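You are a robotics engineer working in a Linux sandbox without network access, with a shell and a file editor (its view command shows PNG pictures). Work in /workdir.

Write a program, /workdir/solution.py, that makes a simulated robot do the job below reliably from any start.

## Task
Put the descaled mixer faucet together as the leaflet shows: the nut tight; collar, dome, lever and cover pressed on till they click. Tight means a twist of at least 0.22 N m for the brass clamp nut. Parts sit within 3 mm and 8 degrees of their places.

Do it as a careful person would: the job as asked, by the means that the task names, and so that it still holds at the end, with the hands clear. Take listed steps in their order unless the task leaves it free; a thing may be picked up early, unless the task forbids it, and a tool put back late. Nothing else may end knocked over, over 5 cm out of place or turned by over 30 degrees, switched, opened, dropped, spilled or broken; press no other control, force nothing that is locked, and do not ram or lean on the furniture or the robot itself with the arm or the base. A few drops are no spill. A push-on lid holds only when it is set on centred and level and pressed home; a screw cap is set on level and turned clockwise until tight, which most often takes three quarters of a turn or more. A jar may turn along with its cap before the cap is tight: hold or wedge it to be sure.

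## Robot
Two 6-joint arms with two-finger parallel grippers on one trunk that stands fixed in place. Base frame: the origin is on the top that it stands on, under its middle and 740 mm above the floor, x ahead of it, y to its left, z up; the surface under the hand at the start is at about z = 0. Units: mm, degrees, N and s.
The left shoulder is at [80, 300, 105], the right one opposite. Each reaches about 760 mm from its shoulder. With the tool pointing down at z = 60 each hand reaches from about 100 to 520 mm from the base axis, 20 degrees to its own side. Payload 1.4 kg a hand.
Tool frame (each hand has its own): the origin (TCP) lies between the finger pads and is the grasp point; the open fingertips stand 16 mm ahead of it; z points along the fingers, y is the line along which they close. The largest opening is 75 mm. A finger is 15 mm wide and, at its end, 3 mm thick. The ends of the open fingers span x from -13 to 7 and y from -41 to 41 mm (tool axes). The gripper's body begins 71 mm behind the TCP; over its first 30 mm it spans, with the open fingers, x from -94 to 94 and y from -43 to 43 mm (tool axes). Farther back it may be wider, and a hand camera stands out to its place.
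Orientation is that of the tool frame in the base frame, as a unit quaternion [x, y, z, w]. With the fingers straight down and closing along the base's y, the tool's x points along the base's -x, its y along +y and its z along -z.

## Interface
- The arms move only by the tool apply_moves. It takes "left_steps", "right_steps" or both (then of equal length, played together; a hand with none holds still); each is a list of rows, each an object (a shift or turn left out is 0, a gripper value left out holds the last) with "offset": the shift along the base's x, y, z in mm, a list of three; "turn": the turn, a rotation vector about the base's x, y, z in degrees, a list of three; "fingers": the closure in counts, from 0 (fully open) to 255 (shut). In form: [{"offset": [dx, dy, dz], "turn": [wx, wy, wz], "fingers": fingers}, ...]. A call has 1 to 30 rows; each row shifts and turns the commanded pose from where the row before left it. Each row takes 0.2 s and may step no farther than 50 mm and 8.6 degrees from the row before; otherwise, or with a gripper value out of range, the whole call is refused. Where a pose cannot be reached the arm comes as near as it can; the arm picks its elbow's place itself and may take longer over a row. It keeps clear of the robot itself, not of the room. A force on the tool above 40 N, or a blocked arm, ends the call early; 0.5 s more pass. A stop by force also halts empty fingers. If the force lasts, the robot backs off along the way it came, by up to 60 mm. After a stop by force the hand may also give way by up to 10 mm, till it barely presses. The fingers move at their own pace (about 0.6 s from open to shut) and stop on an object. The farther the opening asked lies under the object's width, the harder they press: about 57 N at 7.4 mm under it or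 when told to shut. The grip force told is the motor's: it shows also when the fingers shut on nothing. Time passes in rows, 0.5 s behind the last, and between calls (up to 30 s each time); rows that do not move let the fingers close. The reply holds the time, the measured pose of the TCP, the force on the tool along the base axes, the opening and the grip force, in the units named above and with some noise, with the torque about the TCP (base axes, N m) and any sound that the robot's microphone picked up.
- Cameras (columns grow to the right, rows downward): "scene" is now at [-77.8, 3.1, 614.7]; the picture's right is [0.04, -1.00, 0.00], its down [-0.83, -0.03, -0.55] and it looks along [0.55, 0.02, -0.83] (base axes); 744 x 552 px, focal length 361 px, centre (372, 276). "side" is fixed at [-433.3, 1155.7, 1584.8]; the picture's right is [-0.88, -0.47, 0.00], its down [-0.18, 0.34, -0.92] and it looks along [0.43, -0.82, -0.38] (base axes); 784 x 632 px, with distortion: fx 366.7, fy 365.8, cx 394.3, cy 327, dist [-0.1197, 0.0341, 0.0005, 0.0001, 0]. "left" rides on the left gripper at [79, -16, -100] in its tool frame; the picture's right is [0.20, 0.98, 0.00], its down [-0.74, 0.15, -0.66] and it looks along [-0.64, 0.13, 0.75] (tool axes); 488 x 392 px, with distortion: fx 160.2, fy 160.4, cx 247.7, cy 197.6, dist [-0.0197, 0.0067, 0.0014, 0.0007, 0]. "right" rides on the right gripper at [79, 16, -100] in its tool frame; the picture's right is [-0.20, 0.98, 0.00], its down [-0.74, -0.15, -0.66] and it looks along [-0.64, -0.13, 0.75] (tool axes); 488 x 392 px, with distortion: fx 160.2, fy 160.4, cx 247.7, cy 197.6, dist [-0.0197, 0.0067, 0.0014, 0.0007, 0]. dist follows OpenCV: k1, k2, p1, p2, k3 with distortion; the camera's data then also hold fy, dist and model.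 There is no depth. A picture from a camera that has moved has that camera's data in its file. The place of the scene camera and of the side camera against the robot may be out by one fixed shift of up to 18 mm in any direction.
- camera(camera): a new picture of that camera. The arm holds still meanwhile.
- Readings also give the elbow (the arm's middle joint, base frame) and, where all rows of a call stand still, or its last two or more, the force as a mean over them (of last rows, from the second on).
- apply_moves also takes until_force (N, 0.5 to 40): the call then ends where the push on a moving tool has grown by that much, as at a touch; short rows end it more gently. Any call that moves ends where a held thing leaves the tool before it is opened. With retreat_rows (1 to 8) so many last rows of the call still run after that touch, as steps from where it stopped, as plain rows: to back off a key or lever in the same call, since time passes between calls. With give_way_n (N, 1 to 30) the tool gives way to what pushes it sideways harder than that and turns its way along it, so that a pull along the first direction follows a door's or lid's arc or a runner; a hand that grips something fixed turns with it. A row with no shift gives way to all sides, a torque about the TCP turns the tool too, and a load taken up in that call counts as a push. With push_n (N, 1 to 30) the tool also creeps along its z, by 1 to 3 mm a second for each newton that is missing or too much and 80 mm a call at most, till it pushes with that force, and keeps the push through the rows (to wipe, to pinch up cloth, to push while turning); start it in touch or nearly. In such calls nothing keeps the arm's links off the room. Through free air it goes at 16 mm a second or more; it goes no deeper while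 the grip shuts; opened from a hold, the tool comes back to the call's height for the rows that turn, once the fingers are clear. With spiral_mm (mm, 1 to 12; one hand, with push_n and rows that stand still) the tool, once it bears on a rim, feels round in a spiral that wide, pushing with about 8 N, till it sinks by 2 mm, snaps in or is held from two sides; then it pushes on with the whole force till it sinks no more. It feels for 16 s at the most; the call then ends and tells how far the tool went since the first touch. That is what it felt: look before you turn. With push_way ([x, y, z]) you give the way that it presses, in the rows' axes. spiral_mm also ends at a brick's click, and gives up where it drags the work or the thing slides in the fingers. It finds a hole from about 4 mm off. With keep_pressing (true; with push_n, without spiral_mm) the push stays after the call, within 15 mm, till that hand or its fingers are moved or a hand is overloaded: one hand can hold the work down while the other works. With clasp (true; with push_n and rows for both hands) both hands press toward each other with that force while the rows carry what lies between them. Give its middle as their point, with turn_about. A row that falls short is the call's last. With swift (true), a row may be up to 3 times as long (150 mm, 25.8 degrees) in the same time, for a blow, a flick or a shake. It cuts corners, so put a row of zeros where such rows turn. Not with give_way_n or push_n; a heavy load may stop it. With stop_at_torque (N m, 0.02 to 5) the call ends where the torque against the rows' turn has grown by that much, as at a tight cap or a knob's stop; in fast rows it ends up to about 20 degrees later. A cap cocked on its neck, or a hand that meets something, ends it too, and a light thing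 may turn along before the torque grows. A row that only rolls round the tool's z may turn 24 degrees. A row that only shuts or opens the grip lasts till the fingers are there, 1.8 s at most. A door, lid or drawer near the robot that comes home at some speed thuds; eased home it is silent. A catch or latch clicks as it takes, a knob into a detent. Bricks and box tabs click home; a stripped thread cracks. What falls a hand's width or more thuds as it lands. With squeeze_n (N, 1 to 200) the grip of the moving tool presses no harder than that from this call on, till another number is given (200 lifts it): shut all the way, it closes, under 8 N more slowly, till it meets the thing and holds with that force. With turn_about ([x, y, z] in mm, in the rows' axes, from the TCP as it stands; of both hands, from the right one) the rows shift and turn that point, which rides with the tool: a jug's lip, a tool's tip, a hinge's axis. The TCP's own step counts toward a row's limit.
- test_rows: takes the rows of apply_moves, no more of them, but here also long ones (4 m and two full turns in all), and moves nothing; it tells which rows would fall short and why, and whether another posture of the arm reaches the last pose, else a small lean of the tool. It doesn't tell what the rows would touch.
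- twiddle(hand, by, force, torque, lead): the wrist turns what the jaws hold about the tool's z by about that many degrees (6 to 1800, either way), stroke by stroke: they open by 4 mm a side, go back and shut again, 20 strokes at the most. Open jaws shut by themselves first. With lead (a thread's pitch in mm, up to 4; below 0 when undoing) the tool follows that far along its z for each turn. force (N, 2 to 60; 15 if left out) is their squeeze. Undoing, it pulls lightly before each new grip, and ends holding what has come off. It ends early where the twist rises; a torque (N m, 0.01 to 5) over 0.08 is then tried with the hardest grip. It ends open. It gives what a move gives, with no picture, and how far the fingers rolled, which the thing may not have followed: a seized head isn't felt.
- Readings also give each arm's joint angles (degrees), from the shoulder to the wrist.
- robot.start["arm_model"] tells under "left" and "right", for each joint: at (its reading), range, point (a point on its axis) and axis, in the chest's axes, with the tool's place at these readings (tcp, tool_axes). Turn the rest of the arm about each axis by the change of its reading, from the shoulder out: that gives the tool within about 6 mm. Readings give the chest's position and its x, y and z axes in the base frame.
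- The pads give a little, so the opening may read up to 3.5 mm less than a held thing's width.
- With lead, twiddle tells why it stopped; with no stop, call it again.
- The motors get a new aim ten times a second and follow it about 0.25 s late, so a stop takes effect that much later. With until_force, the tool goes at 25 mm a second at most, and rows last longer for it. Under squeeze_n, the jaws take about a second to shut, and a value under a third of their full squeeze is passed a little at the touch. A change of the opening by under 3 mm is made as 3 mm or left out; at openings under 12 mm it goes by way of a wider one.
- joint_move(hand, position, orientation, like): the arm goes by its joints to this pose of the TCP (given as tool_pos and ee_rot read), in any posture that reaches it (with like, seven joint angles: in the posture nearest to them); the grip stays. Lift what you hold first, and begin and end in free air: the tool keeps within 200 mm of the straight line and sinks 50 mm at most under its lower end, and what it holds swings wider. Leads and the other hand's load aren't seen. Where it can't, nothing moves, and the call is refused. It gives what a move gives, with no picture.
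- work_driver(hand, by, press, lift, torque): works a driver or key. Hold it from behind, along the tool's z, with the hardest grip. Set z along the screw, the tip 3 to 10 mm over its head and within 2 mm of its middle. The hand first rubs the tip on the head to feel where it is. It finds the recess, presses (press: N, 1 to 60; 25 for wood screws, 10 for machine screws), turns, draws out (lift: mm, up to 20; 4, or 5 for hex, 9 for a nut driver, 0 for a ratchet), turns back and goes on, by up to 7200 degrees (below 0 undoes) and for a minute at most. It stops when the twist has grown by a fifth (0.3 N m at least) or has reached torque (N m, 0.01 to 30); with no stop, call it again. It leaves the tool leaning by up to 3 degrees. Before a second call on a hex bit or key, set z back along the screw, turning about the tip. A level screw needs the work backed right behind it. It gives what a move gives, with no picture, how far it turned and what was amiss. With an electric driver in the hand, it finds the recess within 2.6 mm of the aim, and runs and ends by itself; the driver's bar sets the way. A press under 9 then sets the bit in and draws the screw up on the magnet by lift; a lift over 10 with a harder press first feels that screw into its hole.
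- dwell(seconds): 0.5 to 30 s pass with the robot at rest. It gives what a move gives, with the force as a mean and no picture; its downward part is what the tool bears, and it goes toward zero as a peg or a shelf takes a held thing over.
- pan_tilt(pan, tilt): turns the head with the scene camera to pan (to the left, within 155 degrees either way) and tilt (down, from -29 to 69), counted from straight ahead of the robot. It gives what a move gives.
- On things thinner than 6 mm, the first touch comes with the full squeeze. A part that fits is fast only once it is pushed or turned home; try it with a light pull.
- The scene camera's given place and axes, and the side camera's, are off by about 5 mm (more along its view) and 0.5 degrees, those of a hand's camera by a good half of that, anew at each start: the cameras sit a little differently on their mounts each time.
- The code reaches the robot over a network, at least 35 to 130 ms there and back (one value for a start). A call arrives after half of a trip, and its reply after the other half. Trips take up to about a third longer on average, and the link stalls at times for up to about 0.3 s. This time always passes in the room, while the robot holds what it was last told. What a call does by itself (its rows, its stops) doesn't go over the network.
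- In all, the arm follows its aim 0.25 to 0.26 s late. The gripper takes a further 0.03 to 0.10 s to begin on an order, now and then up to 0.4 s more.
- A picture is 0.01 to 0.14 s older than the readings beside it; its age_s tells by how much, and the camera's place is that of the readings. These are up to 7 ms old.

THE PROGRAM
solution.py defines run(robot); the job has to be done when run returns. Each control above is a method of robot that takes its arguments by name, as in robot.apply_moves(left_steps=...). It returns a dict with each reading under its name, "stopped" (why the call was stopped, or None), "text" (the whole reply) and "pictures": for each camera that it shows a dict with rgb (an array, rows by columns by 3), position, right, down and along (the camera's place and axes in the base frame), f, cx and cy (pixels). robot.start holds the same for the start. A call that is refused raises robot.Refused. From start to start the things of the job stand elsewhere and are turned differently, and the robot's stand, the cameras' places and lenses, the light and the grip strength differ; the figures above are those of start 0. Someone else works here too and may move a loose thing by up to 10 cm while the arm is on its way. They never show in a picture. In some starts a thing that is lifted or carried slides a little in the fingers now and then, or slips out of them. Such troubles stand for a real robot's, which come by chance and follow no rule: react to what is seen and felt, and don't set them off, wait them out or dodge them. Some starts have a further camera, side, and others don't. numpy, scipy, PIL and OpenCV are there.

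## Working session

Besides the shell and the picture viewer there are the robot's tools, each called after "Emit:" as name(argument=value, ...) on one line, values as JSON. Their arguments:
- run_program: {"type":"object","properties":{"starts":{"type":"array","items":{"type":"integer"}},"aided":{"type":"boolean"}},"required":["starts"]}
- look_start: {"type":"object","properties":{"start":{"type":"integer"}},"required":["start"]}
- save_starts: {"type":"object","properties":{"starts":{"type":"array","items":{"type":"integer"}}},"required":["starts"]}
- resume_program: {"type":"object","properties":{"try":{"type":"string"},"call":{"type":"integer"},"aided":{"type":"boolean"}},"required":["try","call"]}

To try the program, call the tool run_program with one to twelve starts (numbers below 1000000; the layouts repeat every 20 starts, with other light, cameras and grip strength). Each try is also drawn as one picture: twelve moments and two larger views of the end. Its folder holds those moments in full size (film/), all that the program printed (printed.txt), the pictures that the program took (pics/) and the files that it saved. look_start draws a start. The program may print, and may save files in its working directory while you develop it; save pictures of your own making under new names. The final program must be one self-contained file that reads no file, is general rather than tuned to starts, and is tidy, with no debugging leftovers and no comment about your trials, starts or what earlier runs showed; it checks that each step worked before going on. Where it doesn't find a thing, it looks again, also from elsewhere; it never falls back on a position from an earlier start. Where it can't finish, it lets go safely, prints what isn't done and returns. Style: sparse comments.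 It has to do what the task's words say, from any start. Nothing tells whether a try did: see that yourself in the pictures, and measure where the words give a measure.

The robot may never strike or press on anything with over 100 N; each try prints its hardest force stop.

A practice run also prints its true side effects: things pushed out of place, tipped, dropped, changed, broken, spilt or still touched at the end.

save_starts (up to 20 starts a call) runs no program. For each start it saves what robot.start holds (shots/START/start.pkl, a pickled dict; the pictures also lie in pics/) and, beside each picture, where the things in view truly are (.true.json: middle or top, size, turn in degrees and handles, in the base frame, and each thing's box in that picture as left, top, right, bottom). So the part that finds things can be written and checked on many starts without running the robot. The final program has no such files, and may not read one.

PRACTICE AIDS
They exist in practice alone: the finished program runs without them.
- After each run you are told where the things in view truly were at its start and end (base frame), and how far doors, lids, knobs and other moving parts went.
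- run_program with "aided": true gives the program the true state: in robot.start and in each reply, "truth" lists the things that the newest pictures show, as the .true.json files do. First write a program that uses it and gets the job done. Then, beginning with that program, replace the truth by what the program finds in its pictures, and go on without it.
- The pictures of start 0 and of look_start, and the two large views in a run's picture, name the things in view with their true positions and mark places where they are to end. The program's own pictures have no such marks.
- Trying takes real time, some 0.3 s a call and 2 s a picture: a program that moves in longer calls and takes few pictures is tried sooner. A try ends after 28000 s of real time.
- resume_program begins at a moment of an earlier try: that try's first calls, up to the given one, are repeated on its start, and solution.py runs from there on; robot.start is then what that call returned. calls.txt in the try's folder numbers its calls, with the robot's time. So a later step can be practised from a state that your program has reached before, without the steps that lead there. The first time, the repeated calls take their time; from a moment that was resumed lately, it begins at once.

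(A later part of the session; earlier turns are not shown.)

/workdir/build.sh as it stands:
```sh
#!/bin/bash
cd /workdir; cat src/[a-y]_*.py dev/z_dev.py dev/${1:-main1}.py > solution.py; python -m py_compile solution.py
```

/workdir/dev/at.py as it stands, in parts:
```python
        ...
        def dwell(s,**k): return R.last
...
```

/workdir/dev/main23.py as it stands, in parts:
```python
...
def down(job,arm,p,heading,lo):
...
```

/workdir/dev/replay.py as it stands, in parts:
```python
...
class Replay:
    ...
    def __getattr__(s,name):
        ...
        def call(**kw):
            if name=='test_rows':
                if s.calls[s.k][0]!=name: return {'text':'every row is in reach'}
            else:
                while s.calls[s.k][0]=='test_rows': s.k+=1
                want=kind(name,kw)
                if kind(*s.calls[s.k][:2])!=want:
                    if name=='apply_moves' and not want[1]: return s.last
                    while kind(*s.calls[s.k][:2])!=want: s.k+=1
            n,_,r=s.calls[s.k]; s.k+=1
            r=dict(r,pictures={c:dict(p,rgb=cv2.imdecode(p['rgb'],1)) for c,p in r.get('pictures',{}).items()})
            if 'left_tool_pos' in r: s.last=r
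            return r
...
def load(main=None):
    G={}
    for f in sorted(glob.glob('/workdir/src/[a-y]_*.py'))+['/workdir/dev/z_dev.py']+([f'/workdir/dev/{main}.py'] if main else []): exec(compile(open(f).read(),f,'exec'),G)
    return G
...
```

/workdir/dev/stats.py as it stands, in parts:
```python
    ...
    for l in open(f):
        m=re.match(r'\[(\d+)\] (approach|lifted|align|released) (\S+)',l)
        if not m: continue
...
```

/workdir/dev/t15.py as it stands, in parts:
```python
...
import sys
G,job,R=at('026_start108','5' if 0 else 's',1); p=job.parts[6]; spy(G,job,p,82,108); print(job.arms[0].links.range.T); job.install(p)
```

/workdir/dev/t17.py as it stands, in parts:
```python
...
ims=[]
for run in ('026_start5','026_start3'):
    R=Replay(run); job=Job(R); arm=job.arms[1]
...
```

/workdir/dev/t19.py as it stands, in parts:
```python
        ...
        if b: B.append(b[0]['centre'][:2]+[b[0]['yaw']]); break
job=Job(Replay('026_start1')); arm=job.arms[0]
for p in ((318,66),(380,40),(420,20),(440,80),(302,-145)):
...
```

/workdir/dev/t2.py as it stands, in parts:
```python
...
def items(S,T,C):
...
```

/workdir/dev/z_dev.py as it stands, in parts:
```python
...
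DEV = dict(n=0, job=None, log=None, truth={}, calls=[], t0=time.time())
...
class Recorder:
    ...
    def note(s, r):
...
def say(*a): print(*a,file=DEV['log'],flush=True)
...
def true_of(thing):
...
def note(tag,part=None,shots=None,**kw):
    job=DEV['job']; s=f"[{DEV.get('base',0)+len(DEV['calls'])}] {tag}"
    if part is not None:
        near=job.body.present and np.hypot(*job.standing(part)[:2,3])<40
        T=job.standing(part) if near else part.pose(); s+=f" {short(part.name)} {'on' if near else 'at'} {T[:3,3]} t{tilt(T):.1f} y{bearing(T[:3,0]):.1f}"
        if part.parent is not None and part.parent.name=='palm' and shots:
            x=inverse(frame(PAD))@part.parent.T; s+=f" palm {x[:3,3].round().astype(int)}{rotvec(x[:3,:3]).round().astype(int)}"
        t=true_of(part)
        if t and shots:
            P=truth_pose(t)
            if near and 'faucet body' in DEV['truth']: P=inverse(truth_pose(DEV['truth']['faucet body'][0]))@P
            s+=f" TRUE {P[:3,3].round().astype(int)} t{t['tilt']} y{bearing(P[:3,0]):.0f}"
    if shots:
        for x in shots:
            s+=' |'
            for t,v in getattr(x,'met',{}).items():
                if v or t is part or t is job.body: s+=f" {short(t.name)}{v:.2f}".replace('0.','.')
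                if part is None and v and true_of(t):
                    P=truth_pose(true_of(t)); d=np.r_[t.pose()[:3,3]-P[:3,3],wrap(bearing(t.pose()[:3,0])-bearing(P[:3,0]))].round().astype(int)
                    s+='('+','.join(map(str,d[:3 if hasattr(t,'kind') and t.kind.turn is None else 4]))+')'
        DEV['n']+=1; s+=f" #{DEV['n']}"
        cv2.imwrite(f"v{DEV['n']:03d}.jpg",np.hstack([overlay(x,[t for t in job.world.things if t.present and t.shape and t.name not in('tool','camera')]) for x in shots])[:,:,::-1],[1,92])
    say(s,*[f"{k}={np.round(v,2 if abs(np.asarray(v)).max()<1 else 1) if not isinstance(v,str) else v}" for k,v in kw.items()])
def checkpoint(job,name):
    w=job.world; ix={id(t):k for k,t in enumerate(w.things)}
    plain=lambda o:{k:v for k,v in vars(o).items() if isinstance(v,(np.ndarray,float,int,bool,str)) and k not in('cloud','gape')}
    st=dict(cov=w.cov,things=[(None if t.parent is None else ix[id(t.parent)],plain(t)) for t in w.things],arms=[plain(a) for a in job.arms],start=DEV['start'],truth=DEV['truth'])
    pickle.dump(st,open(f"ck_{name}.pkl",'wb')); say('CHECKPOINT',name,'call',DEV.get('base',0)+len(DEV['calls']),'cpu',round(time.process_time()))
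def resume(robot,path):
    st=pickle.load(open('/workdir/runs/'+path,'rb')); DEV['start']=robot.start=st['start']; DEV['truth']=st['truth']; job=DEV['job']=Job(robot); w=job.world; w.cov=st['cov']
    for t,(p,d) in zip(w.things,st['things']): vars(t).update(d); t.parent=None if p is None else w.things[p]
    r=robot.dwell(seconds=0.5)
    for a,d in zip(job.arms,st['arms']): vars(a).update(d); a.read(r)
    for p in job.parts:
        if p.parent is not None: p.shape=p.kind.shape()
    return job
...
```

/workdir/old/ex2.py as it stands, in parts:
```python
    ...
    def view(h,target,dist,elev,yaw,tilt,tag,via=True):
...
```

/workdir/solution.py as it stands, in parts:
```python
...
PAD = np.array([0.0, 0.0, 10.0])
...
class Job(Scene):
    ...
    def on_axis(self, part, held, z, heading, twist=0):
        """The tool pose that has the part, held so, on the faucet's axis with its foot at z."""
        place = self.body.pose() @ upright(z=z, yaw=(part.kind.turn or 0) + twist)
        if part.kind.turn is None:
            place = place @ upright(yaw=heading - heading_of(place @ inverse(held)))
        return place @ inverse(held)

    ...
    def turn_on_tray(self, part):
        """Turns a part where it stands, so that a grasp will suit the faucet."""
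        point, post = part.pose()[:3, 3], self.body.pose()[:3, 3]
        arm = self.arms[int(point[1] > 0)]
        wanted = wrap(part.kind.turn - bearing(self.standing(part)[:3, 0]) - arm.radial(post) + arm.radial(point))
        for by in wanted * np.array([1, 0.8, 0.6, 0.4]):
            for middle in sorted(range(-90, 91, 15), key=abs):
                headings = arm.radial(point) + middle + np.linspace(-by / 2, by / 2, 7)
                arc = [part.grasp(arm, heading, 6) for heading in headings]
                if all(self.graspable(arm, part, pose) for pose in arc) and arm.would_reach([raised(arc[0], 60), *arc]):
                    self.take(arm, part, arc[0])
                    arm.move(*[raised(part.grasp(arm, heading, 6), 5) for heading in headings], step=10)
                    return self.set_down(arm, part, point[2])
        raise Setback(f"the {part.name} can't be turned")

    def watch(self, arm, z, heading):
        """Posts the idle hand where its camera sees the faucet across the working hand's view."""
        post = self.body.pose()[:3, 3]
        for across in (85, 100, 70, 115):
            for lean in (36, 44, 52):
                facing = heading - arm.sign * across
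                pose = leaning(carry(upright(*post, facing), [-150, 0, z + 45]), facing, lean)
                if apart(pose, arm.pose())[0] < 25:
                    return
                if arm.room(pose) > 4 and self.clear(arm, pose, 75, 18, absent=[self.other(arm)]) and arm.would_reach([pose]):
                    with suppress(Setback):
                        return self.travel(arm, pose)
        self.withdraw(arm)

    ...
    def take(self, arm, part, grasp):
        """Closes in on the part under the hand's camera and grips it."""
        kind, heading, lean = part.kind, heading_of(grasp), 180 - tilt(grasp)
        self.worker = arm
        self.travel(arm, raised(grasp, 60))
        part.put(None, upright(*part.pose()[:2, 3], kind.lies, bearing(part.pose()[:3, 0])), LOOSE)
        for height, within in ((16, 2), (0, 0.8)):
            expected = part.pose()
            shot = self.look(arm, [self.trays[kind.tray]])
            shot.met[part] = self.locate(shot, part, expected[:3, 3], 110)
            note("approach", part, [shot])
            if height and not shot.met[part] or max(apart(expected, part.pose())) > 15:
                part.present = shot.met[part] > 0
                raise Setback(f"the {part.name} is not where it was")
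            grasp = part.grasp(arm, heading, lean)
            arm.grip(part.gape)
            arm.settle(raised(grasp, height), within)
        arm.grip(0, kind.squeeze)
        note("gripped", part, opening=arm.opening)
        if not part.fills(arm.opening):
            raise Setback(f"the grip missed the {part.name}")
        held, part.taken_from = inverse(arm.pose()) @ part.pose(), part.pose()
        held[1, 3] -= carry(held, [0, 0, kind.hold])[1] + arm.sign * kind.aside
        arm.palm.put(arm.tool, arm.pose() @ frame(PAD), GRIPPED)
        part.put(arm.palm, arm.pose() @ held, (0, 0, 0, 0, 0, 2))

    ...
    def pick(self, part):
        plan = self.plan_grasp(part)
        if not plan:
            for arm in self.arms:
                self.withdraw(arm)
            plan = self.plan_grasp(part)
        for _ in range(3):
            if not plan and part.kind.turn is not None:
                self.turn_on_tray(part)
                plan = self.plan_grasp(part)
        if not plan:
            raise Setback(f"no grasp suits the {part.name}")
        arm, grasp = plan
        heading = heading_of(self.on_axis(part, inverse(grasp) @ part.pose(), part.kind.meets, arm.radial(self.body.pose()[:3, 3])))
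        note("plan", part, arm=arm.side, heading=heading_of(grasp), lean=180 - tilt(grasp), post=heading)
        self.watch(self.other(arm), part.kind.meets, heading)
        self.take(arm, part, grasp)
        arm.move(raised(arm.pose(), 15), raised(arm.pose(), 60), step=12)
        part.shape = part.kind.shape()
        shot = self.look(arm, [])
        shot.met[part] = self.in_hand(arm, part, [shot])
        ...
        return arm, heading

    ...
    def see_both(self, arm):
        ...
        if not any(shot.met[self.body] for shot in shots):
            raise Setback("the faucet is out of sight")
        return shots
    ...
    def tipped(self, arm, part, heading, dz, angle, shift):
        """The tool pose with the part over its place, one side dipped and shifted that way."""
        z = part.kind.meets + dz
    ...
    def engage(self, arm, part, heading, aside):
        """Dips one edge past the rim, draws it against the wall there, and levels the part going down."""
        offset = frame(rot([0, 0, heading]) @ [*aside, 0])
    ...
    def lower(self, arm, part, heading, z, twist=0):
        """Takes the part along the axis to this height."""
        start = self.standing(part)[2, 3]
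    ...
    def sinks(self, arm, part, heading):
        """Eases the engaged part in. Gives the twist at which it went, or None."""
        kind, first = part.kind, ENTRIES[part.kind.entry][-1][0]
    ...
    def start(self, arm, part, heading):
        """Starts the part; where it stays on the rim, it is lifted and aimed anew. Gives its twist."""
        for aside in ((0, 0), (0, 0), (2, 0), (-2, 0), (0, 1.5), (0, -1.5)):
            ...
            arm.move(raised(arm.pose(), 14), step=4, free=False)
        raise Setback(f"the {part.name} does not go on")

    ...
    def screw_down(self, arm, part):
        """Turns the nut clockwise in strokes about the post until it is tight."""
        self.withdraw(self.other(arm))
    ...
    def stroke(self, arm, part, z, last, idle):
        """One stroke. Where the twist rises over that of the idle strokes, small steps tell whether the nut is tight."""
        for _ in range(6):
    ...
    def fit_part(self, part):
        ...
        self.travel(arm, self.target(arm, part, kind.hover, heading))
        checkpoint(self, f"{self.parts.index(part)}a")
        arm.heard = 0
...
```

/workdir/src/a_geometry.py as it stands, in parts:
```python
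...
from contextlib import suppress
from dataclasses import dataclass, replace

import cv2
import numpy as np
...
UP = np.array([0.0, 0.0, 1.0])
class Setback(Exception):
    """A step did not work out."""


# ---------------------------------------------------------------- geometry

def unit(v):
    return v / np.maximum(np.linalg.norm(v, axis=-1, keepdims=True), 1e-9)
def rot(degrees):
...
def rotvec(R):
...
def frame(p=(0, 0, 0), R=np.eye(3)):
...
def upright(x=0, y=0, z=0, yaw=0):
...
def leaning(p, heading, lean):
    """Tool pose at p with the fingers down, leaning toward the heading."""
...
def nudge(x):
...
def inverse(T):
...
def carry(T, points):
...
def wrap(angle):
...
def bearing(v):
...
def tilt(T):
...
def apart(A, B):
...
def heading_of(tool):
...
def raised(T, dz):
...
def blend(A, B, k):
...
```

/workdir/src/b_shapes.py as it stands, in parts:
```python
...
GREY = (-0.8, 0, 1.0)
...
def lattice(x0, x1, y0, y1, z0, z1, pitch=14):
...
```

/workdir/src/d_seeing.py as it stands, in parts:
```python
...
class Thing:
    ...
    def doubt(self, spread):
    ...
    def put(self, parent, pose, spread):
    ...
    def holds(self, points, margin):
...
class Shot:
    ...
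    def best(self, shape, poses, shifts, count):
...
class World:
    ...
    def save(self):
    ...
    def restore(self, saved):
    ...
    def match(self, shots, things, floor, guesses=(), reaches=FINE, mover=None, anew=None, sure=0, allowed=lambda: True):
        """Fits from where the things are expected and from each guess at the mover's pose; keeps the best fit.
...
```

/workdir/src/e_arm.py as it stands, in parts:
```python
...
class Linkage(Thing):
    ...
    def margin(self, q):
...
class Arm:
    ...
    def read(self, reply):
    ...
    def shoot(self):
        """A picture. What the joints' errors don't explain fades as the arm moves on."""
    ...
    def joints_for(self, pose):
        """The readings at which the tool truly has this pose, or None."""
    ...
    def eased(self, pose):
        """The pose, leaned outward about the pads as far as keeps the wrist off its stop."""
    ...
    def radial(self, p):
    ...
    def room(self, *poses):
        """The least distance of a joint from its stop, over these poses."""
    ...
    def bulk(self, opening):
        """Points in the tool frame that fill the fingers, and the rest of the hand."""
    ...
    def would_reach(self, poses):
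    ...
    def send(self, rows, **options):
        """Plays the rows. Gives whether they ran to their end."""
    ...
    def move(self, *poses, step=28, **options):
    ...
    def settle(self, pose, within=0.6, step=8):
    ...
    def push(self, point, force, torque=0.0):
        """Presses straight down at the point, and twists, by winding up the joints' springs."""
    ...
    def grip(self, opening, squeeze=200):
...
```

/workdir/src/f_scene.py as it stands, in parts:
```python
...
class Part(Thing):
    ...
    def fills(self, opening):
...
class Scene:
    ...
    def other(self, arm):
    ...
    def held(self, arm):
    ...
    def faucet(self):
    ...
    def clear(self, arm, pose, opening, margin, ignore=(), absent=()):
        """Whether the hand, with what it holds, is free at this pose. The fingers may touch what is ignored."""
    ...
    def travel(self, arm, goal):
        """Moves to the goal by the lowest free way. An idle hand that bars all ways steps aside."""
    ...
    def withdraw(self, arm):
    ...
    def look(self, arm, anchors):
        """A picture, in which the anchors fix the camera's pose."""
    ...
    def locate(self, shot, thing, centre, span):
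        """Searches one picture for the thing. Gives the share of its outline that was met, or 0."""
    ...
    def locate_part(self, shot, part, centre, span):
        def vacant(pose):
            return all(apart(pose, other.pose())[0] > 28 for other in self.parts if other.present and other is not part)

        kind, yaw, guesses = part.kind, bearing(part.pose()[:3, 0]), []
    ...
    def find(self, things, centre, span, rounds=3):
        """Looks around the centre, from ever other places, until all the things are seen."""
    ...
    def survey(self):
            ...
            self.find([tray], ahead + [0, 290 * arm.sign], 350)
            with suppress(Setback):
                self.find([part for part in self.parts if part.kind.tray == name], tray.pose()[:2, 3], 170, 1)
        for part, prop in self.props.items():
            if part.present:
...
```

```bash
cd /workdir; cat > src/g_job.py <<'E'
# ---------------------------------------------------------------- the job

# Doubts: of a part lying about, of a part just gripped, and of one that may have slid in the grip.
LOOSE = (4, 4, 0.3, 0.1, 0.1, 3)
GRIPPED = (1.2, 0.3, 1.2, 0.5, 1.5, 0.5)
SLID = (4, 0.3, 4, 2, 8, 2)

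# The twist in N m, over the joints' friction, at which the nut counts as tight.
TIGHT = 0.35
# Ways onto the faucet: height over the rim, dip, and shift toward the dipped side.
ENTRIES = {
    "over": [(6, 7, 3), (-1.5, 7, 3), (-3.5, 7, -4), (-7, 3, -4), (-12, 0, 0)],
    "hook": [(7, 7, 1.5), (0.5, 7, 1.5), (0.5, 7, -2)],
    "into": [(7, 9, -3), (-0.5, 9, -3), (-1, 9, 6), (-3, 8, 6), (-4.5, 3, 4), (-5, 0, 1)],
    "plain": [(4, 0, 0), (-5, 0, 0)],
}


class Job(Scene):
    def __init__(self, robot):
        super().__init__(robot)
        # The hand at work, its heading and lean at the faucet, and the poses of tool and part at the last grip.
        self.worker, self.heading, self.lean, self.taken = self.arms[0], 0, 0, None

    def standing(self, part):
        return inverse(self.body.pose()) @ part.pose()

    def off_axis(self, part):
        return np.hypot(*self.standing(part)[:2, 3])

    def on_axis(self, part, held, z, heading, twist=0):
        """The tool pose that has the part, held so, on the faucet's axis with its foot at z."""
        place = self.body.pose() @ upright(z=z, yaw=(part.kind.turn or 0) + twist)
        if part.kind.turn is None:
            place = place @ upright(yaw=heading - heading_of(place @ inverse(held)))
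        return place @ inverse(held)

    def target(self, part, z, twist=0):
        return self.on_axis(part, self.worker.palm.T @ part.T, z, self.heading, twist)

    def centred(self, point, z, heading):
        """The tool pose that has this point of the tool on the faucet's axis."""
        return leaning(carry(self.body.pose(), [0, 0, z]), heading, self.lean) @ frame(-point)

    # Choosing how to take a part

    def plan_grasp(self, part):
        """An arm and a grasp that is free where the part lies and leaves room in the joints at the faucet, or None."""
        kind, at, post = part.kind, part.pose(), self.body.pose()[:3, 3]
        least, wanted = {"key": (14, 26), "click": (3, 17)}.get(kind.fix, (3, 10))
        options = []
        for arm, lean, swing in product(self.arms, range(26, 51, 4), range(-100, 101, 10)):
            reach = np.linalg.norm(at[:2, 3] - arm.links.points[0, :2])
            grasp = part.grasp(arm, arm.radial(at[:3, 3]) + swing, lean)
            hover = self.on_axis(part, inverse(grasp) @ at, kind.hover, arm.radial(post))
            askew = abs(wrap(heading_of(hover) - arm.radial(post)))
            if reach < 620 and askew < (40 if kind.fix == "key" else 70) and (room := arm.room(hover)) > least:
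                cost = lean + abs(swing) / 6 + askew / 4 + reach / 8 + 1.5 * max(0, wanted - room)
                if kind.name == "spout":
                    # Seen along its pipe, it would hide the post.
                    cost += max(0, 25 - abs(wrap(heading_of(grasp) - bearing(-at[:3, 0])))) / 1.5
                options.append((cost, arm, grasp, raised(hover, kind.seat - kind.hover)))
        for _, arm, grasp, seated in sorted(options, key=lambda option: option[0]):
            if (self.graspable(arm, part, grasp) and self.clear(arm, seated, part.gape, 4, self.faucet(), [self.other(arm)])
                    and arm.would_reach([raised(grasp, 60), grasp])):
                return arm, grasp
        return None

    def graspable(self, arm, part, grasp):
        for dz, opening in product((0, 15), (part.kind.width, part.gape)):
            fingers = carry(inverse(part.pose()) @ raised(grasp, dz), arm.bulk(opening)[0])
            if any(piece.holds(fingers, 2.5).any() for piece in part.shape if isinstance(piece, Hull)):
                return False
        return arm.room(grasp, raised(grasp, 60)) > 5 and all(
            self.clear(arm, raised(grasp, dz), part.gape, 4, [part, *self.ground], [self.other(arm)]) for dz in (0, 20, 40, 60))

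    def turn_on_tray(self, part):
        """Turns a part where it stands, so that a grasp will suit the faucet."""
        point, post = part.pose()[:3, 3], self.body.pose()[:3, 3]
        arm = self.arms[int(point[1] > 0)]
        wanted = wrap(part.kind.turn - bearing(self.standing(part)[:3, 0]) - arm.radial(post) + arm.radial(point))
        for share, middle in product((1, 0.8, 0.6, 0.4), sorted(range(-90, 91, 15), key=abs)):
            headings = arm.radial(point) + middle + share * wanted * np.linspace(-0.5, 0.5, 7)
            arc = [part.grasp(arm, heading, 6) for heading in headings]
            if all(self.graspable(arm, part, pose) for pose in arc) and arm.would_reach([raised(arc[0], 60), *arc]):
                self.take(arm, part, arc[0])
                arm.move(*[raised(part.grasp(arm, heading, 6), 5) for heading in headings], step=10)
                return self.set_down(arm, part, raised(arm.pose(), point[2] - part.pose()[2, 3]))
        raise Setback(f"the {part.name} can't be turned")

    def choose_grasp(self, part):
        plan = self.plan_grasp(part)
        if not plan:
            for arm in self.arms:
                self.withdraw(arm)
            plan = self.plan_grasp(part)
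        for _ in range(3):
            if not plan and part.kind.turn is not None:
                self.turn_on_tray(part)
                plan = self.plan_grasp(part)
        if not plan:
            raise Setback(f"no grasp suits the {part.name}")
        return plan

    def watch(self, z):
        """Posts the idle hand where its camera sees the faucet across the working hand's view."""
        arm, post = self.other(self.worker), self.body.pose()[:3, 3]
        for across, lean in product((85, 100, 70, 115), (36, 44, 52)):
            facing = self.heading - arm.sign * across
            pose = leaning(carry(upright(*post, facing), [-150, 0, z + 45]), facing, lean)
            if apart(pose, arm.pose())[0] < 25:
                return
            if arm.room(pose) > 4 and self.clear(arm, pose, 75, 18, absent=[self.worker]) and arm.would_reach([pose]):
                with suppress(Setback):
                    return self.travel(arm, pose)
        self.withdraw(arm)

    def see_both(self):
        shots = [self.look(arm, [self.body]) for arm in (self.worker, self.other(self.worker))]
        if not any(shot.met[self.body] for shot in shots):
            raise Setback("the faucet is out of sight")
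        return shots

    # Taking a part

    def take(self, arm, part, grasp):
        """Closes in on the part under the hand's camera and grips it."""
        kind, inner = part.kind, inverse(part.pose()) @ grasp
        self.worker = arm
        self.travel(arm, raised(grasp, 60))
        part.put(None, part.pose(), LOOSE)
        for height, within in ((16, 2), (0, 0.8)):
            expected = part.pose()
            shot = self.look(arm, [self.trays[kind.tray]])
            met = self.locate(shot, part, expected[:2, 3], 110)
            note("approach", part, [shot], met=met)
            if height and not met or max(apart(expected, part.pose())) > 12 or abs(expected - part.pose())[2, 3] > 3:
                part.present = met > 0
                raise Setback(f"the {part.name} is not where it was")
            arm.grip(part.gape)
            arm.settle(raised(part.pose() @ inner, height), within)
        arm.grip(0, kind.squeeze)
        note("gripped", part, opening=arm.opening)
        if not part.fills(arm.opening):
            part.present = False
            raise Setback(f"the grip missed the {part.name}")
        self.taken, held = (arm.pose(), part.pose()), inverse(arm.pose()) @ part.pose()
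        held[1, 3] -= carry(held, [0, 0, kind.hold])[1] + arm.sign * kind.aside
        arm.palm.put(arm.tool, arm.pose() @ frame(PAD), GRIPPED)
        part.put(arm.palm, arm.pose() @ held, (0, 0, 0, 0, 0, 2))

    def lay(self, part, z):
        """Takes the part to lie loose at this height under where it was."""
        at = part.pose()
        part.put(None, upright(*at[:2, 3], z, bearing(at[:3, 0])), LOOSE)
        part.shape, part.astray = part.kind.shape(GREY), True

    def set_down(self, arm, part, pose):
        arm.move(raised(pose, -1), step=4, free=False)
        arm.grip(part.gape)
        self.lay(part, self.taken[1][2, 3])
        arm.move(raised(arm.pose(), 60))
        arm.grip(75)

    def in_hand(self, part, shots, floor):
        """Fits the held part, which may have slid or swung in the grip. Gives the share met."""
        arm, before = self.worker, self.world.save()
        guesses = [arm.palm.pose() @ nudge([0, 0, shift, 0, pitch, 0]) for shift, pitch in product((0, 5), (-9, 0, 9))]
        met = self.world.match(shots, [part], floor, guesses, mover=arm.palm, anew=SLID, sure=0.3)
        if met < part.kind.shows:
            self.world.restore(before)
            swings = product(range(-72, 73, 6), (0,) if part.kind.turn is None else (-14, -7, 0, 7, 14))
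            poses = [arm.palm.pose() @ nudge([0, 0, 0, 0, pitch, 0]) @ part.T @ upright(yaw=yaw) for pitch, yaw in swings]
            shifts = lattice(-18, 18, 0, 0, -18, 18, 2) @ arm.pose()[:3, :3].T
            guesses += [pose @ inverse(part.T) for pose in shots[0].best(part.shape, poses, shifts, 4)]
            met = self.world.match(shots, [part], floor, guesses, mover=arm.palm, anew=SLID, sure=0.33)
        return met

    def check_grip(self, part, shots, must_show):
        met = self.in_hand(part, shots, 0.3 if must_show else 0.22)
        note("lifted" if must_show else "align", part, shots, met=met, opening=self.worker.opening)
        slid, swung = apart(self.worker.palm.T, frame(PAD))
        if must_show and not met or slid > 8 or swung > 14 or not part.fills(self.worker.opening):
            raise Setback(f"the {part.name} slid in the grip")

    def pick(self, part):
        arm, grasp = self.choose_grasp(part)
        outward = arm.radial(self.body.pose()[:3, 3])
        entry = self.on_axis(part, inverse(grasp) @ part.pose(), part.kind.meets, outward)
        self.worker, self.heading, self.lean = arm, heading_of(entry), 180 - tilt(entry)
        note("plan", part, arm=arm.side, heading=heading_of(grasp), lean=self.lean, post=self.heading, room=arm.room(entry))
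        self.watch(part.kind.meets)
        self.take(arm, part, grasp)
        arm.move(raised(arm.pose(), 15), raised(arm.pose(), 60), step=12)
        part.shape = part.kind.shape()
        self.check_grip(part, [self.look(arm, [])], True)

    # Starting a part on the faucet

    def align(self, part):
        for gap in (9, 6):
            self.watch(part.kind.meets)
            self.check_grip(part, self.see_both(), False)
            if self.off_axis(part) > 4:
                self.worker.settle(self.target(part, max(self.standing(part)[2, 3], part.kind.meets + gap)), 2)
            self.worker.settle(self.target(part, part.kind.meets + gap), 0.6, 4)

    def tipped(self, part, dz, angle, shift):
        """The tool pose with the part over its place, one side dipped and shifted that way."""
        z = part.kind.meets + dz
        level, foot = self.target(part, z), carry(self.body.pose(), [0, 0, z])
        ahead = unit(level[:3, 2] * [1, 1, 0])
        side = {"hook": -self.worker.sign * level[:3, 1], "into": ahead}.get(part.kind.entry, -ahead)
        return frame(foot + shift * side, rot(angle * np.cross(UP, side))) @ frame(-foot) @ level

    def engage(self, part, aside):
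        """Dips one edge past the rim, draws it against the wall there, and levels the part going down."""
        arm, offset = self.worker, frame(rot([0, 0, self.heading]) @ [*aside, 0])
        way = [offset @ self.tipped(part, *pose) for pose in ENTRIES[part.kind.entry]]
        if not arm.would_reach(way):
            self.withdraw(self.other(arm))
        arm.settle(way[0], 0.8, 3)
        arm.move(*way[1:], step=2, free=False)

    def lower(self, part, z, twist=0):
        """Takes the part along the axis to this height."""
        start = self.standing(part)[2, 3]
        heights = np.linspace(start, z, int(abs(start - z) / 10) + 2)[1:]
        self.worker.move(*[self.target(part, height, twist) for height in heights], step=3, free=False)

    def entered(self, part):
        at = self.standing(part)
        return self.off_axis(part) < 6 and tilt(at) < 8 and part.kind.meets - at[2, 3] > (6 if part.kind.fix == "key" else 3)

    def seen_to_enter(self, part):
        shot = self.look(self.worker, [self.body])
        met = self.in_hand(part, [shot], 0.3)
        note("depth", part, [shot], met=met, opening=self.worker.opening)
        return self.entered(part)

    def sinks(self, part):
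        """Eases the engaged part in. Gives the twist at which it went, or None."""
        kind, first = part.kind, ENTRIES[part.kind.entry][-1][0]
        tries = [(dz, 0) for dz in range(first, -14, -4)] + [(-11, twist) for twist in (4, -4, 8, -8) if kind.fix == "key"]
        for dz, twist in tries:
            if (dz, twist) != tries[0]:
                self.lower(part, kind.meets + dz, twist)
            if self.seen_to_enter(part):
                return twist
            if tilt(self.standing(part)) > 8 or self.off_axis(part) > 1.8:
                break
        return None

    def start(self, part):
        """Starts the part; where it stays on the rim, it is lifted and aimed anew. Gives its twist."""
        for aside in ((0, 0), (0, 0), (0, 0), (1.5, 0), (-1.5, 0), (0, 1.2), (0, -1.2)):
            self.align(part)
            self.engage(part, aside)
            twist = 0 if part.kind.fix == "drop" else self.sinks(part)
            if twist is not None:
                return twist
            note("BLOCKED", part)
            self.worker.move(raised(self.worker.pose(), 12), step=4, free=False)
            if self.seen_to_enter(part):
                return 0
        raise Setback(f"the {part.name} does not go on")

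    def press(self, part, point):
        """Presses the part down; one that clicks, ever harder until it does."""
        arm = self.worker
        for force in (5, 12, 18, 24, 30, 34) if part.kind.fix == "click" else (5,):
            if not arm.heard:
                arm.push(point, force)
                note("pressed", n=force, z=arm.pose()[2, 3], force=arm.force[2], limit=arm.links.margin(arm.command))
        arm.push(point, 0)
        part.fast |= arm.heard > 0

    def rise(self, part):
        arm, kind = self.worker, part.kind
        arm.move(raised(arm.pose(), max(kind.meets + kind.hold + 30 - arm.pose()[2, 3], 5)), step=10, free=False)
        arm.grip(75)

    def place(self, part):
        """Takes the part to sit in its place on the faucet."""
        seat = upright(z=part.kind.seat, yaw=bearing(self.standing(part)[:3, 0]))
        part.put(self.body, self.body.pose() @ seat, (0.5, 0.5, 2, 0.5, 0.5, 3))
        part.shape = part.kind.shape()

    def release(self, part):
        self.worker.grip(part.gape)
        self.place(part)
        self.rise(part)

    def mount(self, part):
        kind = part.kind
        self.pick(part)
        self.travel(self.worker, self.target(part, kind.hover))
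        checkpoint(self, f"{self.parts.index(part)}a")
        self.worker.heard = 0
        twist = self.start(part)
        if kind.fix == "slide":
            self.lower(part, kind.seat + 8)
        elif kind.fix not in ("drop", "screw"):
            self.lower(part, kind.seat - 2, twist)
            self.press(part, carry(part.pose(), [0, 0, kind.hold]))
        self.release(part)

    # Making it fast

    def tamp(self, part, heading):
        """Presses the part home with the fingertips."""
        arm, kind = self.worker, part.kind
        above = self.centred(TIP, kind.meets + kind.top + 8, heading)
        self.travel(arm, raised(above, 12))
        arm.grip(kind.straddle)
        self.see_both()
        arm.settle(above, 0.6, 4)
        arm.move(self.centred(TIP, kind.seat + kind.top, heading), step=3, free=False)
        note("tamped", tip=carry(inverse(self.body.pose()) @ arm.pose(), TIP))
        self.press(part, carry(arm.pose(), TIP))
        arm.move(self.centred(TIP, kind.meets + kind.top + 8, heading), step=8, free=False)
        self.rise(part)

    def around(self, part, heading, dz=0):
        return self.centred(PAD, part.kind.seat + part.kind.hold + 2 + dz, heading)

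    def farthest(self, part, step):
        """How far the hand can swing round the nut in this direction."""
        arm, headings = self.worker, [self.heading]
        for heading in self.heading + step * np.arange(1, 30):
            pose = self.around(part, heading, -2)
            if arm.room(pose, raised(pose, 30)) < 4 or not self.clear(arm, pose, 75, 4, self.faucet()):
                break
            headings.append(heading)
        while len(headings) > 1 and not arm.would_reach([self.around(part, heading, -2) for heading in headings[::-3][::-1]]):
            headings.pop()
        return headings[-1]

    def screw_down(self, part):
        """Turns the nut clockwise in strokes about the post until it is tight."""
        arm, idle = self.worker, []
        self.withdraw(self.other(arm))
        self.travel(arm, self.around(part, self.heading, 45))
        arm.move(self.around(part, self.heading), step=10)
        first, last = self.farthest(part, 5), self.farthest(part, -5) + 10
        for _ in range(int(2500 / max(first - last, 20))):
            arm.move(*[self.around(part, heading) for heading in np.linspace(heading_of(arm.pose()), first, 9)[1:]], step=16)
            self.body.doubt((0.5, 0.5, 0, 0, 0, 1))
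            shot = self.look(arm, [self.body])
            note("regrip", part, [shot], span=[first, last], idle=idle[-1] if idle else 0)
            arm.settle(self.around(part, first), 1.5)
            arm.grip(0)
            if not part.fills(arm.opening):
                raise Setback("the grip missed the nut")
            part.fast = self.stroke(part, last, idle)
            arm.grip(75)
            if part.fast:
                break
        arm.move(*[self.around(part, heading) for heading in np.linspace(heading_of(arm.pose()), self.heading, 5)[1:]], step=16)
        self.rise(part)

    def stroke(self, part, last, idle):
        """One stroke. Where the twist rises over that of the idle strokes, small steps tell whether the nut is tight."""
        arm = self.worker
        for _ in range(6):
            friction, start = np.median(idle or [0.15]), heading_of(arm.pose())
            if start < last + 4:
                break
            arc = [self.around(part, heading, -1.5) for heading in np.linspace(start, last, 9)[1:]]
            if arm.move(*arc, step=7, free=False, stop_at_torque=TIGHT) and arm.moment[2] < friction + 0.15:
                idle.append(arm.moment[2])
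                break
            start = heading_of(arm.pose())
            for k in range(1, 8):
                arm.move(self.around(part, start - 1.5 * k, -1.5), free=False)
                note("feel", heading=start - 1.5 * k, at=heading_of(arm.pose()), m=arm.moment[2] / 10)
                if arm.moment[2] > friction + TIGHT:
                    arm.push(arm.pose()[:3, 3], 0)
                    return True
                if k > 3 and arm.moment[2] < friction + 0.1:
                    break
        return False

    def seated(self, part):
        """Looks whether the part sits in its place."""
        kind = part.kind
        self.place(part)
        self.body.doubt((2, 2, 0, 0, 0, 3) if kind.fix == "screw" else (1, 1, 0, 0, 0, 0.5))
        self.watch(kind.meets)
        shots = self.see_both()
        met, at = self.world.match(shots, [part], 0.8 * kind.shows), self.standing(part)
        note("released", part, shots, met=met, heard=self.worker.heard)
        return met and at[2, 3] < kind.seat + 2.5 and (kind.turn is None or abs(wrap(bearing(at[:3, 0]) - kind.turn)) < 7)

    def secure(self, part):
        for swing in (0, 25, -25, None):
            if (part.fast or part.kind.fix not in ("click", "screw")) and self.seated(part):
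                return
            if swing is None:
                raise Setback(f"the {part.name} does not seat")
            if part.kind.fix == "screw":
                self.screw_down(part)
            else:
                self.tamp(part, self.heading + swing)

    # When a step goes wrong

    def put_back(self, part):
        """Sets the held part down where it was taken, as level as the hand can."""
        arm, (gripped, lay) = self.worker, self.taken
        if self.off_axis(part) < 60:
            arm.move(raised(arm.pose(), max(part.kind.hover - self.standing(part)[2, 3], 5)), step=6, free=False)
        level = lay @ inverse(arm.palm.T @ part.T)
        pose = next((pose for pose in (level, blend(level, gripped, 0.5))
                     if arm.room(pose) > 3 and self.clear(arm, pose, part.gape, 2, self.ground)), gripped)
        self.travel(arm, raised(pose, 50))
        arm.settle(raised(pose, 25), 2)
        self.set_down(arm, part, pose)

    def free_hand(self, part):
        arm = self.worker
        if self.held(arm) and part.fills(arm.opening):
            return self.release(part) if self.entered(part) else self.put_back(part)
        if self.held(arm):
            if self.off_axis(part) < 15:
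                self.place(part)
            else:
                self.lay(part, part.kind.lies)
                part.present = False
        arm.grip(max(part.gape, arm.opening))
        arm.move(raised(arm.pose(), np.clip(240 - arm.pose()[2, 3], 5, 60)), step=10, free=False)
        arm.grip(75)

    def seek(self, part):
        """Looks for a part that has gone missing, first near by."""
        self.lay(part, part.kind.lies)
        last, part.present = part.pose()[:2, 3], False
        try:
            self.find([part], last, 150, 1)
        except Setback:
            self.find([part], last, 300)

    def recover(self, part, trouble):
        self.free_hand(part)
        part.astray = True
        if not part.present:
            self.seek(part)
        elif isinstance(trouble, Unseated):
            try:
                self.seek(part)
            except Setback:
                self.place(part)

    def install(self, part):
        trouble = None
        for _ in range(7):
            try:
                if trouble or not part.present:
                    self.recover(part, trouble)
                if part.parent is None:
                    self.mount(part)
                self.secure(part)
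                part.done = True
                return
            except Setback as setback:
                trouble = setback
                note("SETBACK " + str(setback))
        raise trouble

    def work(self):
        failures = (Setback, self.robot.Refused)
        try:
            self.survey()
            checkpoint(self, "s")
            for part in self.parts:
                self.install(part)
                checkpoint(self, self.parts.index(part))
            print("The faucet is put together.")
        except failures as trouble:
            left = [part for part in self.parts if not part.done]
            print(f"Stopped: {trouble}. Not done: {', '.join(part.name for part in left)}.")
            for _ in range(2):
                with suppress(*failures):
                    self.free_hand(left[0])
        for arm in self.arms:
            with suppress(*failures):
                self.withdraw(arm)


def run(robot):
    Job(robot).work()
E
python - <<'E'
def sub(path, old, new):
    s=open(path).read(); assert s.count(old)>=1, (path, old); open(path,'w').write(s.replace(old,new,1))
sub('src/a_geometry.py','from dataclasses import dataclass, replace\n','from dataclasses import dataclass, replace\nfrom itertools import product\n')
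sub('src/a_geometry.py','''    """A step did not work out."""
''','''    """A step did not work out."""


class Unseated(Setback):
    """A part that was put on the faucet is not seen to hold in its place."""
''')
sub('src/g_job.py','raise Setback(f"the {part.name} does not seat")','raise Unseated(f"the {part.name} does not seat")')
sub('src/f_scene.py','''            return all(apart(pose, other.pose())[0] > 28 for other in self.parts if other.present and other is not part)
''','''            others = [other.pose() for other in self.parts if other.present and other is not part]
            return np.hypot(*(pose - self.body.pose())[:2, 3]) > 35 and all(apart(pose, other)[0] > 28 for other in others)
''')
sub('src/f_scene.py','''            with suppress(Setback):
                self.find([part for part in self.parts if part.kind.tray == name], tray.pose()[:2, 3], 170, 1)
''','''            parts = [part for part in self.parts if part.kind.tray == name]
            for part in parts:
                part.T = upright(*tray.pose()[:2, 3], yaw=180)
            with suppress(Setback):
                self.find(parts, tray.pose()[:2, 3], 170, 1)
''')
Z='dev/z_dev.py'
sub(Z,"arms=[plain(a) for a in job.arms],","arms=[plain(a) for a in job.arms],job=(job.arms.index(job.worker),job.heading,job.lean,job.taken),")
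sub(Z,"    r=robot.dwell(seconds=0.5)\n","    r=robot.dwell(seconds=0.5); k,job.heading,job.lean,job.taken=st['job']; job.worker=job.arms[k]\n")
sub(Z,"t.name not in('tool','camera')","t.name not in('tool','camera','prop')")
E
cat > dev/main1.py <<'E'
def main(job): job.work()
E
cat > dev/main5.py <<'E'
def truth(name): return [t for n,l in DEV['truth'].items() if name in n for t in l]
def spout_test(job,start):
    p=job.parts[2]; arm=job.arms[1]; job.worker=arm; base=p.kind
    for hold,off in ((19,0),(11,0),(11,30),(19,30),(27,0))[start%2:][:4]:
        p.kind=replace(base,hold=hold); yaw=bearing(-p.pose()[:3,0]); g=p.grasp(arm,yaw-off,26)
        if not job.graspable(arm,p,g): say('TEST spout ungraspable',hold,off); continue
        job.take(arm,p,g); at=arm.pose(); arm.move(raised(at,22),step=4); res=[]
        for sq in (200,40,30,22,15):
            arm.grip(0,sq); arm.send([{}]*4); arm.shoot(); t=truth('spout')[0]; res.append((sq,round(arm.reply['left_grasp_force']),t['tilt']))
            if t['tilt']>5: break
        say('TEST spout',hold,off,res); job.set_down(arm,p,at); p.astray=False
    p.kind=base
def ring_test(job,p,start):
    p.kind=kind=replace(p.kind,squeeze=(8,25)[start//2%2]); job.pick(p); job.travel(job.worker,job.target(p,kind.hover)); arm=job.worker
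    for entry in ('over','plain','over','plain'):
        p.kind=replace(kind,entry=entry); job.align(p); job.engage(p,(0,0)); r=job.sinks(p)
        say('TEST ring',kind.squeeze,entry,r is not None,rotvec(arm.palm.T[:3,:3]).round())
        if r is not None and entry=='plain' and DEV.get('once'): break
        DEV['once']=DEV.get('once') or entry=='plain'
        arm.move(raised(arm.pose(),kind.meets+12-job.standing(p)[2,3]),step=4,free=False)
    else: p.kind=kind; job.start(p)
    job.lower(p,kind.seat+8); job.release(p); job.secure(p); p.done=True
HOOKS={'A':[(7,5,1.5),(0,5,1.5),(0,5,-.5)],'B':[(7,0,-.7),(1,0,-.7)],'C':[(7,-6,-1),(3.5,-6,-1)],'D':[(7,7,1.5),(.5,7,1.5),(.5,7,-4)],'E':[(7,10,1.5),(-1,10,1.5),(-1,10,-4),(-8,3,-4.5)],'F':[(7,3,0),(0,3,0),(0,3,-2)]}
def main(job):
    start=int(os.getcwd().split('start')[-1]); job.survey(); checkpoint(job,'s')
    with suppress(Setback): spout_test(job,start)
    job.withdraw(job.arms[1])
    try: ring_test(job,job.parts[0],start)
    except Setback as s: say('TEST ring setback',s); job.recover(job.parts[0],s); job.install(job.parts[0])
    for k,i in enumerate((1,3)):
        p=job.parts[i]; p.kind=replace(p.kind,seat=80.3+5*k); v='ABCDEF'[(start+3*k)%6]; ENTRIES['hook']=HOOKS[v]; job.mount(p); res=[]
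        for swing in (0,25,-25,None):
            ok=job.seated(p); t=true_of(p); t=max([t for t in truth('black') if np.hypot(*(np.array(t['centre'][:2])-job.body.pose()[:2,3]))<45] or [t],key=lambda t:t['centre'][2]); res.append((bool(ok),t['centre'][2],t['tilt']))
            if t['centre'][2]<92 or swing is None: break
            job.tamp(p,job.heading+swing)
        say('TEST seal',v,res); p.done=True
        if t['centre'][2]>92: break
E
./build.sh main5; cd dev; cat > t21.py <<'E'
from replay import *
import time
G=load(); globals().update(G); os.makedirs('/workdir/runs/re_x',exist_ok=True); os.chdir('/workdir/runs/re_x'); G['DEV']['log']=open('log.txt','w')
class Fake(Replay):
    def test_rows(s,**k): return {'text':'every row is in reach'}
for run in ('026_start1','026_start2','026_start3','026_start108'):
    st=pickle.load(open(f'/workdir/runs/{run}/ck_s.pkl','rb')); job=G['DEV']['job']=Job(Fake(run)); old=st['things']; things=[t for t in job.world.things if t.name!='prop']
    for t,(p,d) in zip(things,old): d.pop('states',0); vars(t).update(d)
    for p,prop in job.props.items(): prop.put(None,p.pose(),(0,0))
    for a in job.arms: a.links.q=a.joints_for(a.home)
    s=run
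    for p in job.parts:
        t0=time.time(); plan=job.plan_grasp(p)
        if plan: arm,g=plan; e=job.on_axis(p,inverse(g)@p.pose(),p.kind.hover,arm.radial(job.body.pose()[:3,3])); s+=f" {p.name[:3]}:{arm.side[0]}h{heading_of(g):.0f}/l{180-tilt(g):.0f}/r{arm.room(e):.0f}"
        else: s+=f" {p.name[:3]}:none"
        s+=f"({time.time()-t0:.0f}s)"; job.place(p); p.T=upright(z=p.kind.seat,yaw=p.kind.turn or 0)
    print(s)
E
OMP_NUM_THREADS=1 python t21.py
```

```text
026_start1 whi:rh7/l42/r46(1s) bla:rh7/l26/r18(0s) spo:lh19/l30/r14(0s) bla:rh-13/l26/r18(0s) whi:rh2/l26/r19(0s) col:rh7/l26/r17(0s) car:none(0s) nut:rh-28/l30/r12(0s) dom:lh-19/l34/r16(1s) lev:lh-18/l42/r18(1s) cov:lh-45/l38/r20(1s)
026_start2 whi:rh-14/l42/r45(1s) bla:rh10/l26/r15(0s) spo:lh-20/l30/r16(0s) bla:rh-12/l26/r15(0s) whi:rh7/l26/r16(0s) col:rh5/l30/r22(1s) car:rh78/l42/r25(0s) nut:rh-19/l30/r9(0s) dom:lh-19/l34/r19(1s) lev:lh-18/l42/r21(1s) cov:lh-35/l38/r23(1s)
026_start3 whi:rh-4/l42/r41(1s) bla:rh-10/l26/r22(0s) spo:lh-26/l34/r16(1s) bla:rh-23/l26/r22(0s) whi:rh-32/l26/r23(0s) col:rh-20/l26/r22(0s) car:none(0s) nut:rh-45/l26/r12(0s) dom:lh-34/l38/r24(1s) lev:lh-19/l42/r13(1s) cov:lh-57/l38/r17(1s)
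026_start108 whi:rh24/l42/r46(1s) bla:rh29/l26/r16(0s) spo:lh15/l26/r17(0s) bla:rh2/l26/r16(0s) whi:rh-0/l26/r17(0s) col:rh48/l26/r15(0s) car:none(1s) nut:rh-7/l30/r10(0s) dom:lh-7/l30/r19(0s) lev:lh-29/l30/r11(0s) cov:lh-18/l30/r15(1s)
```

```bash
cd /workdir
./build.sh main5
```

```text
(no output)
```

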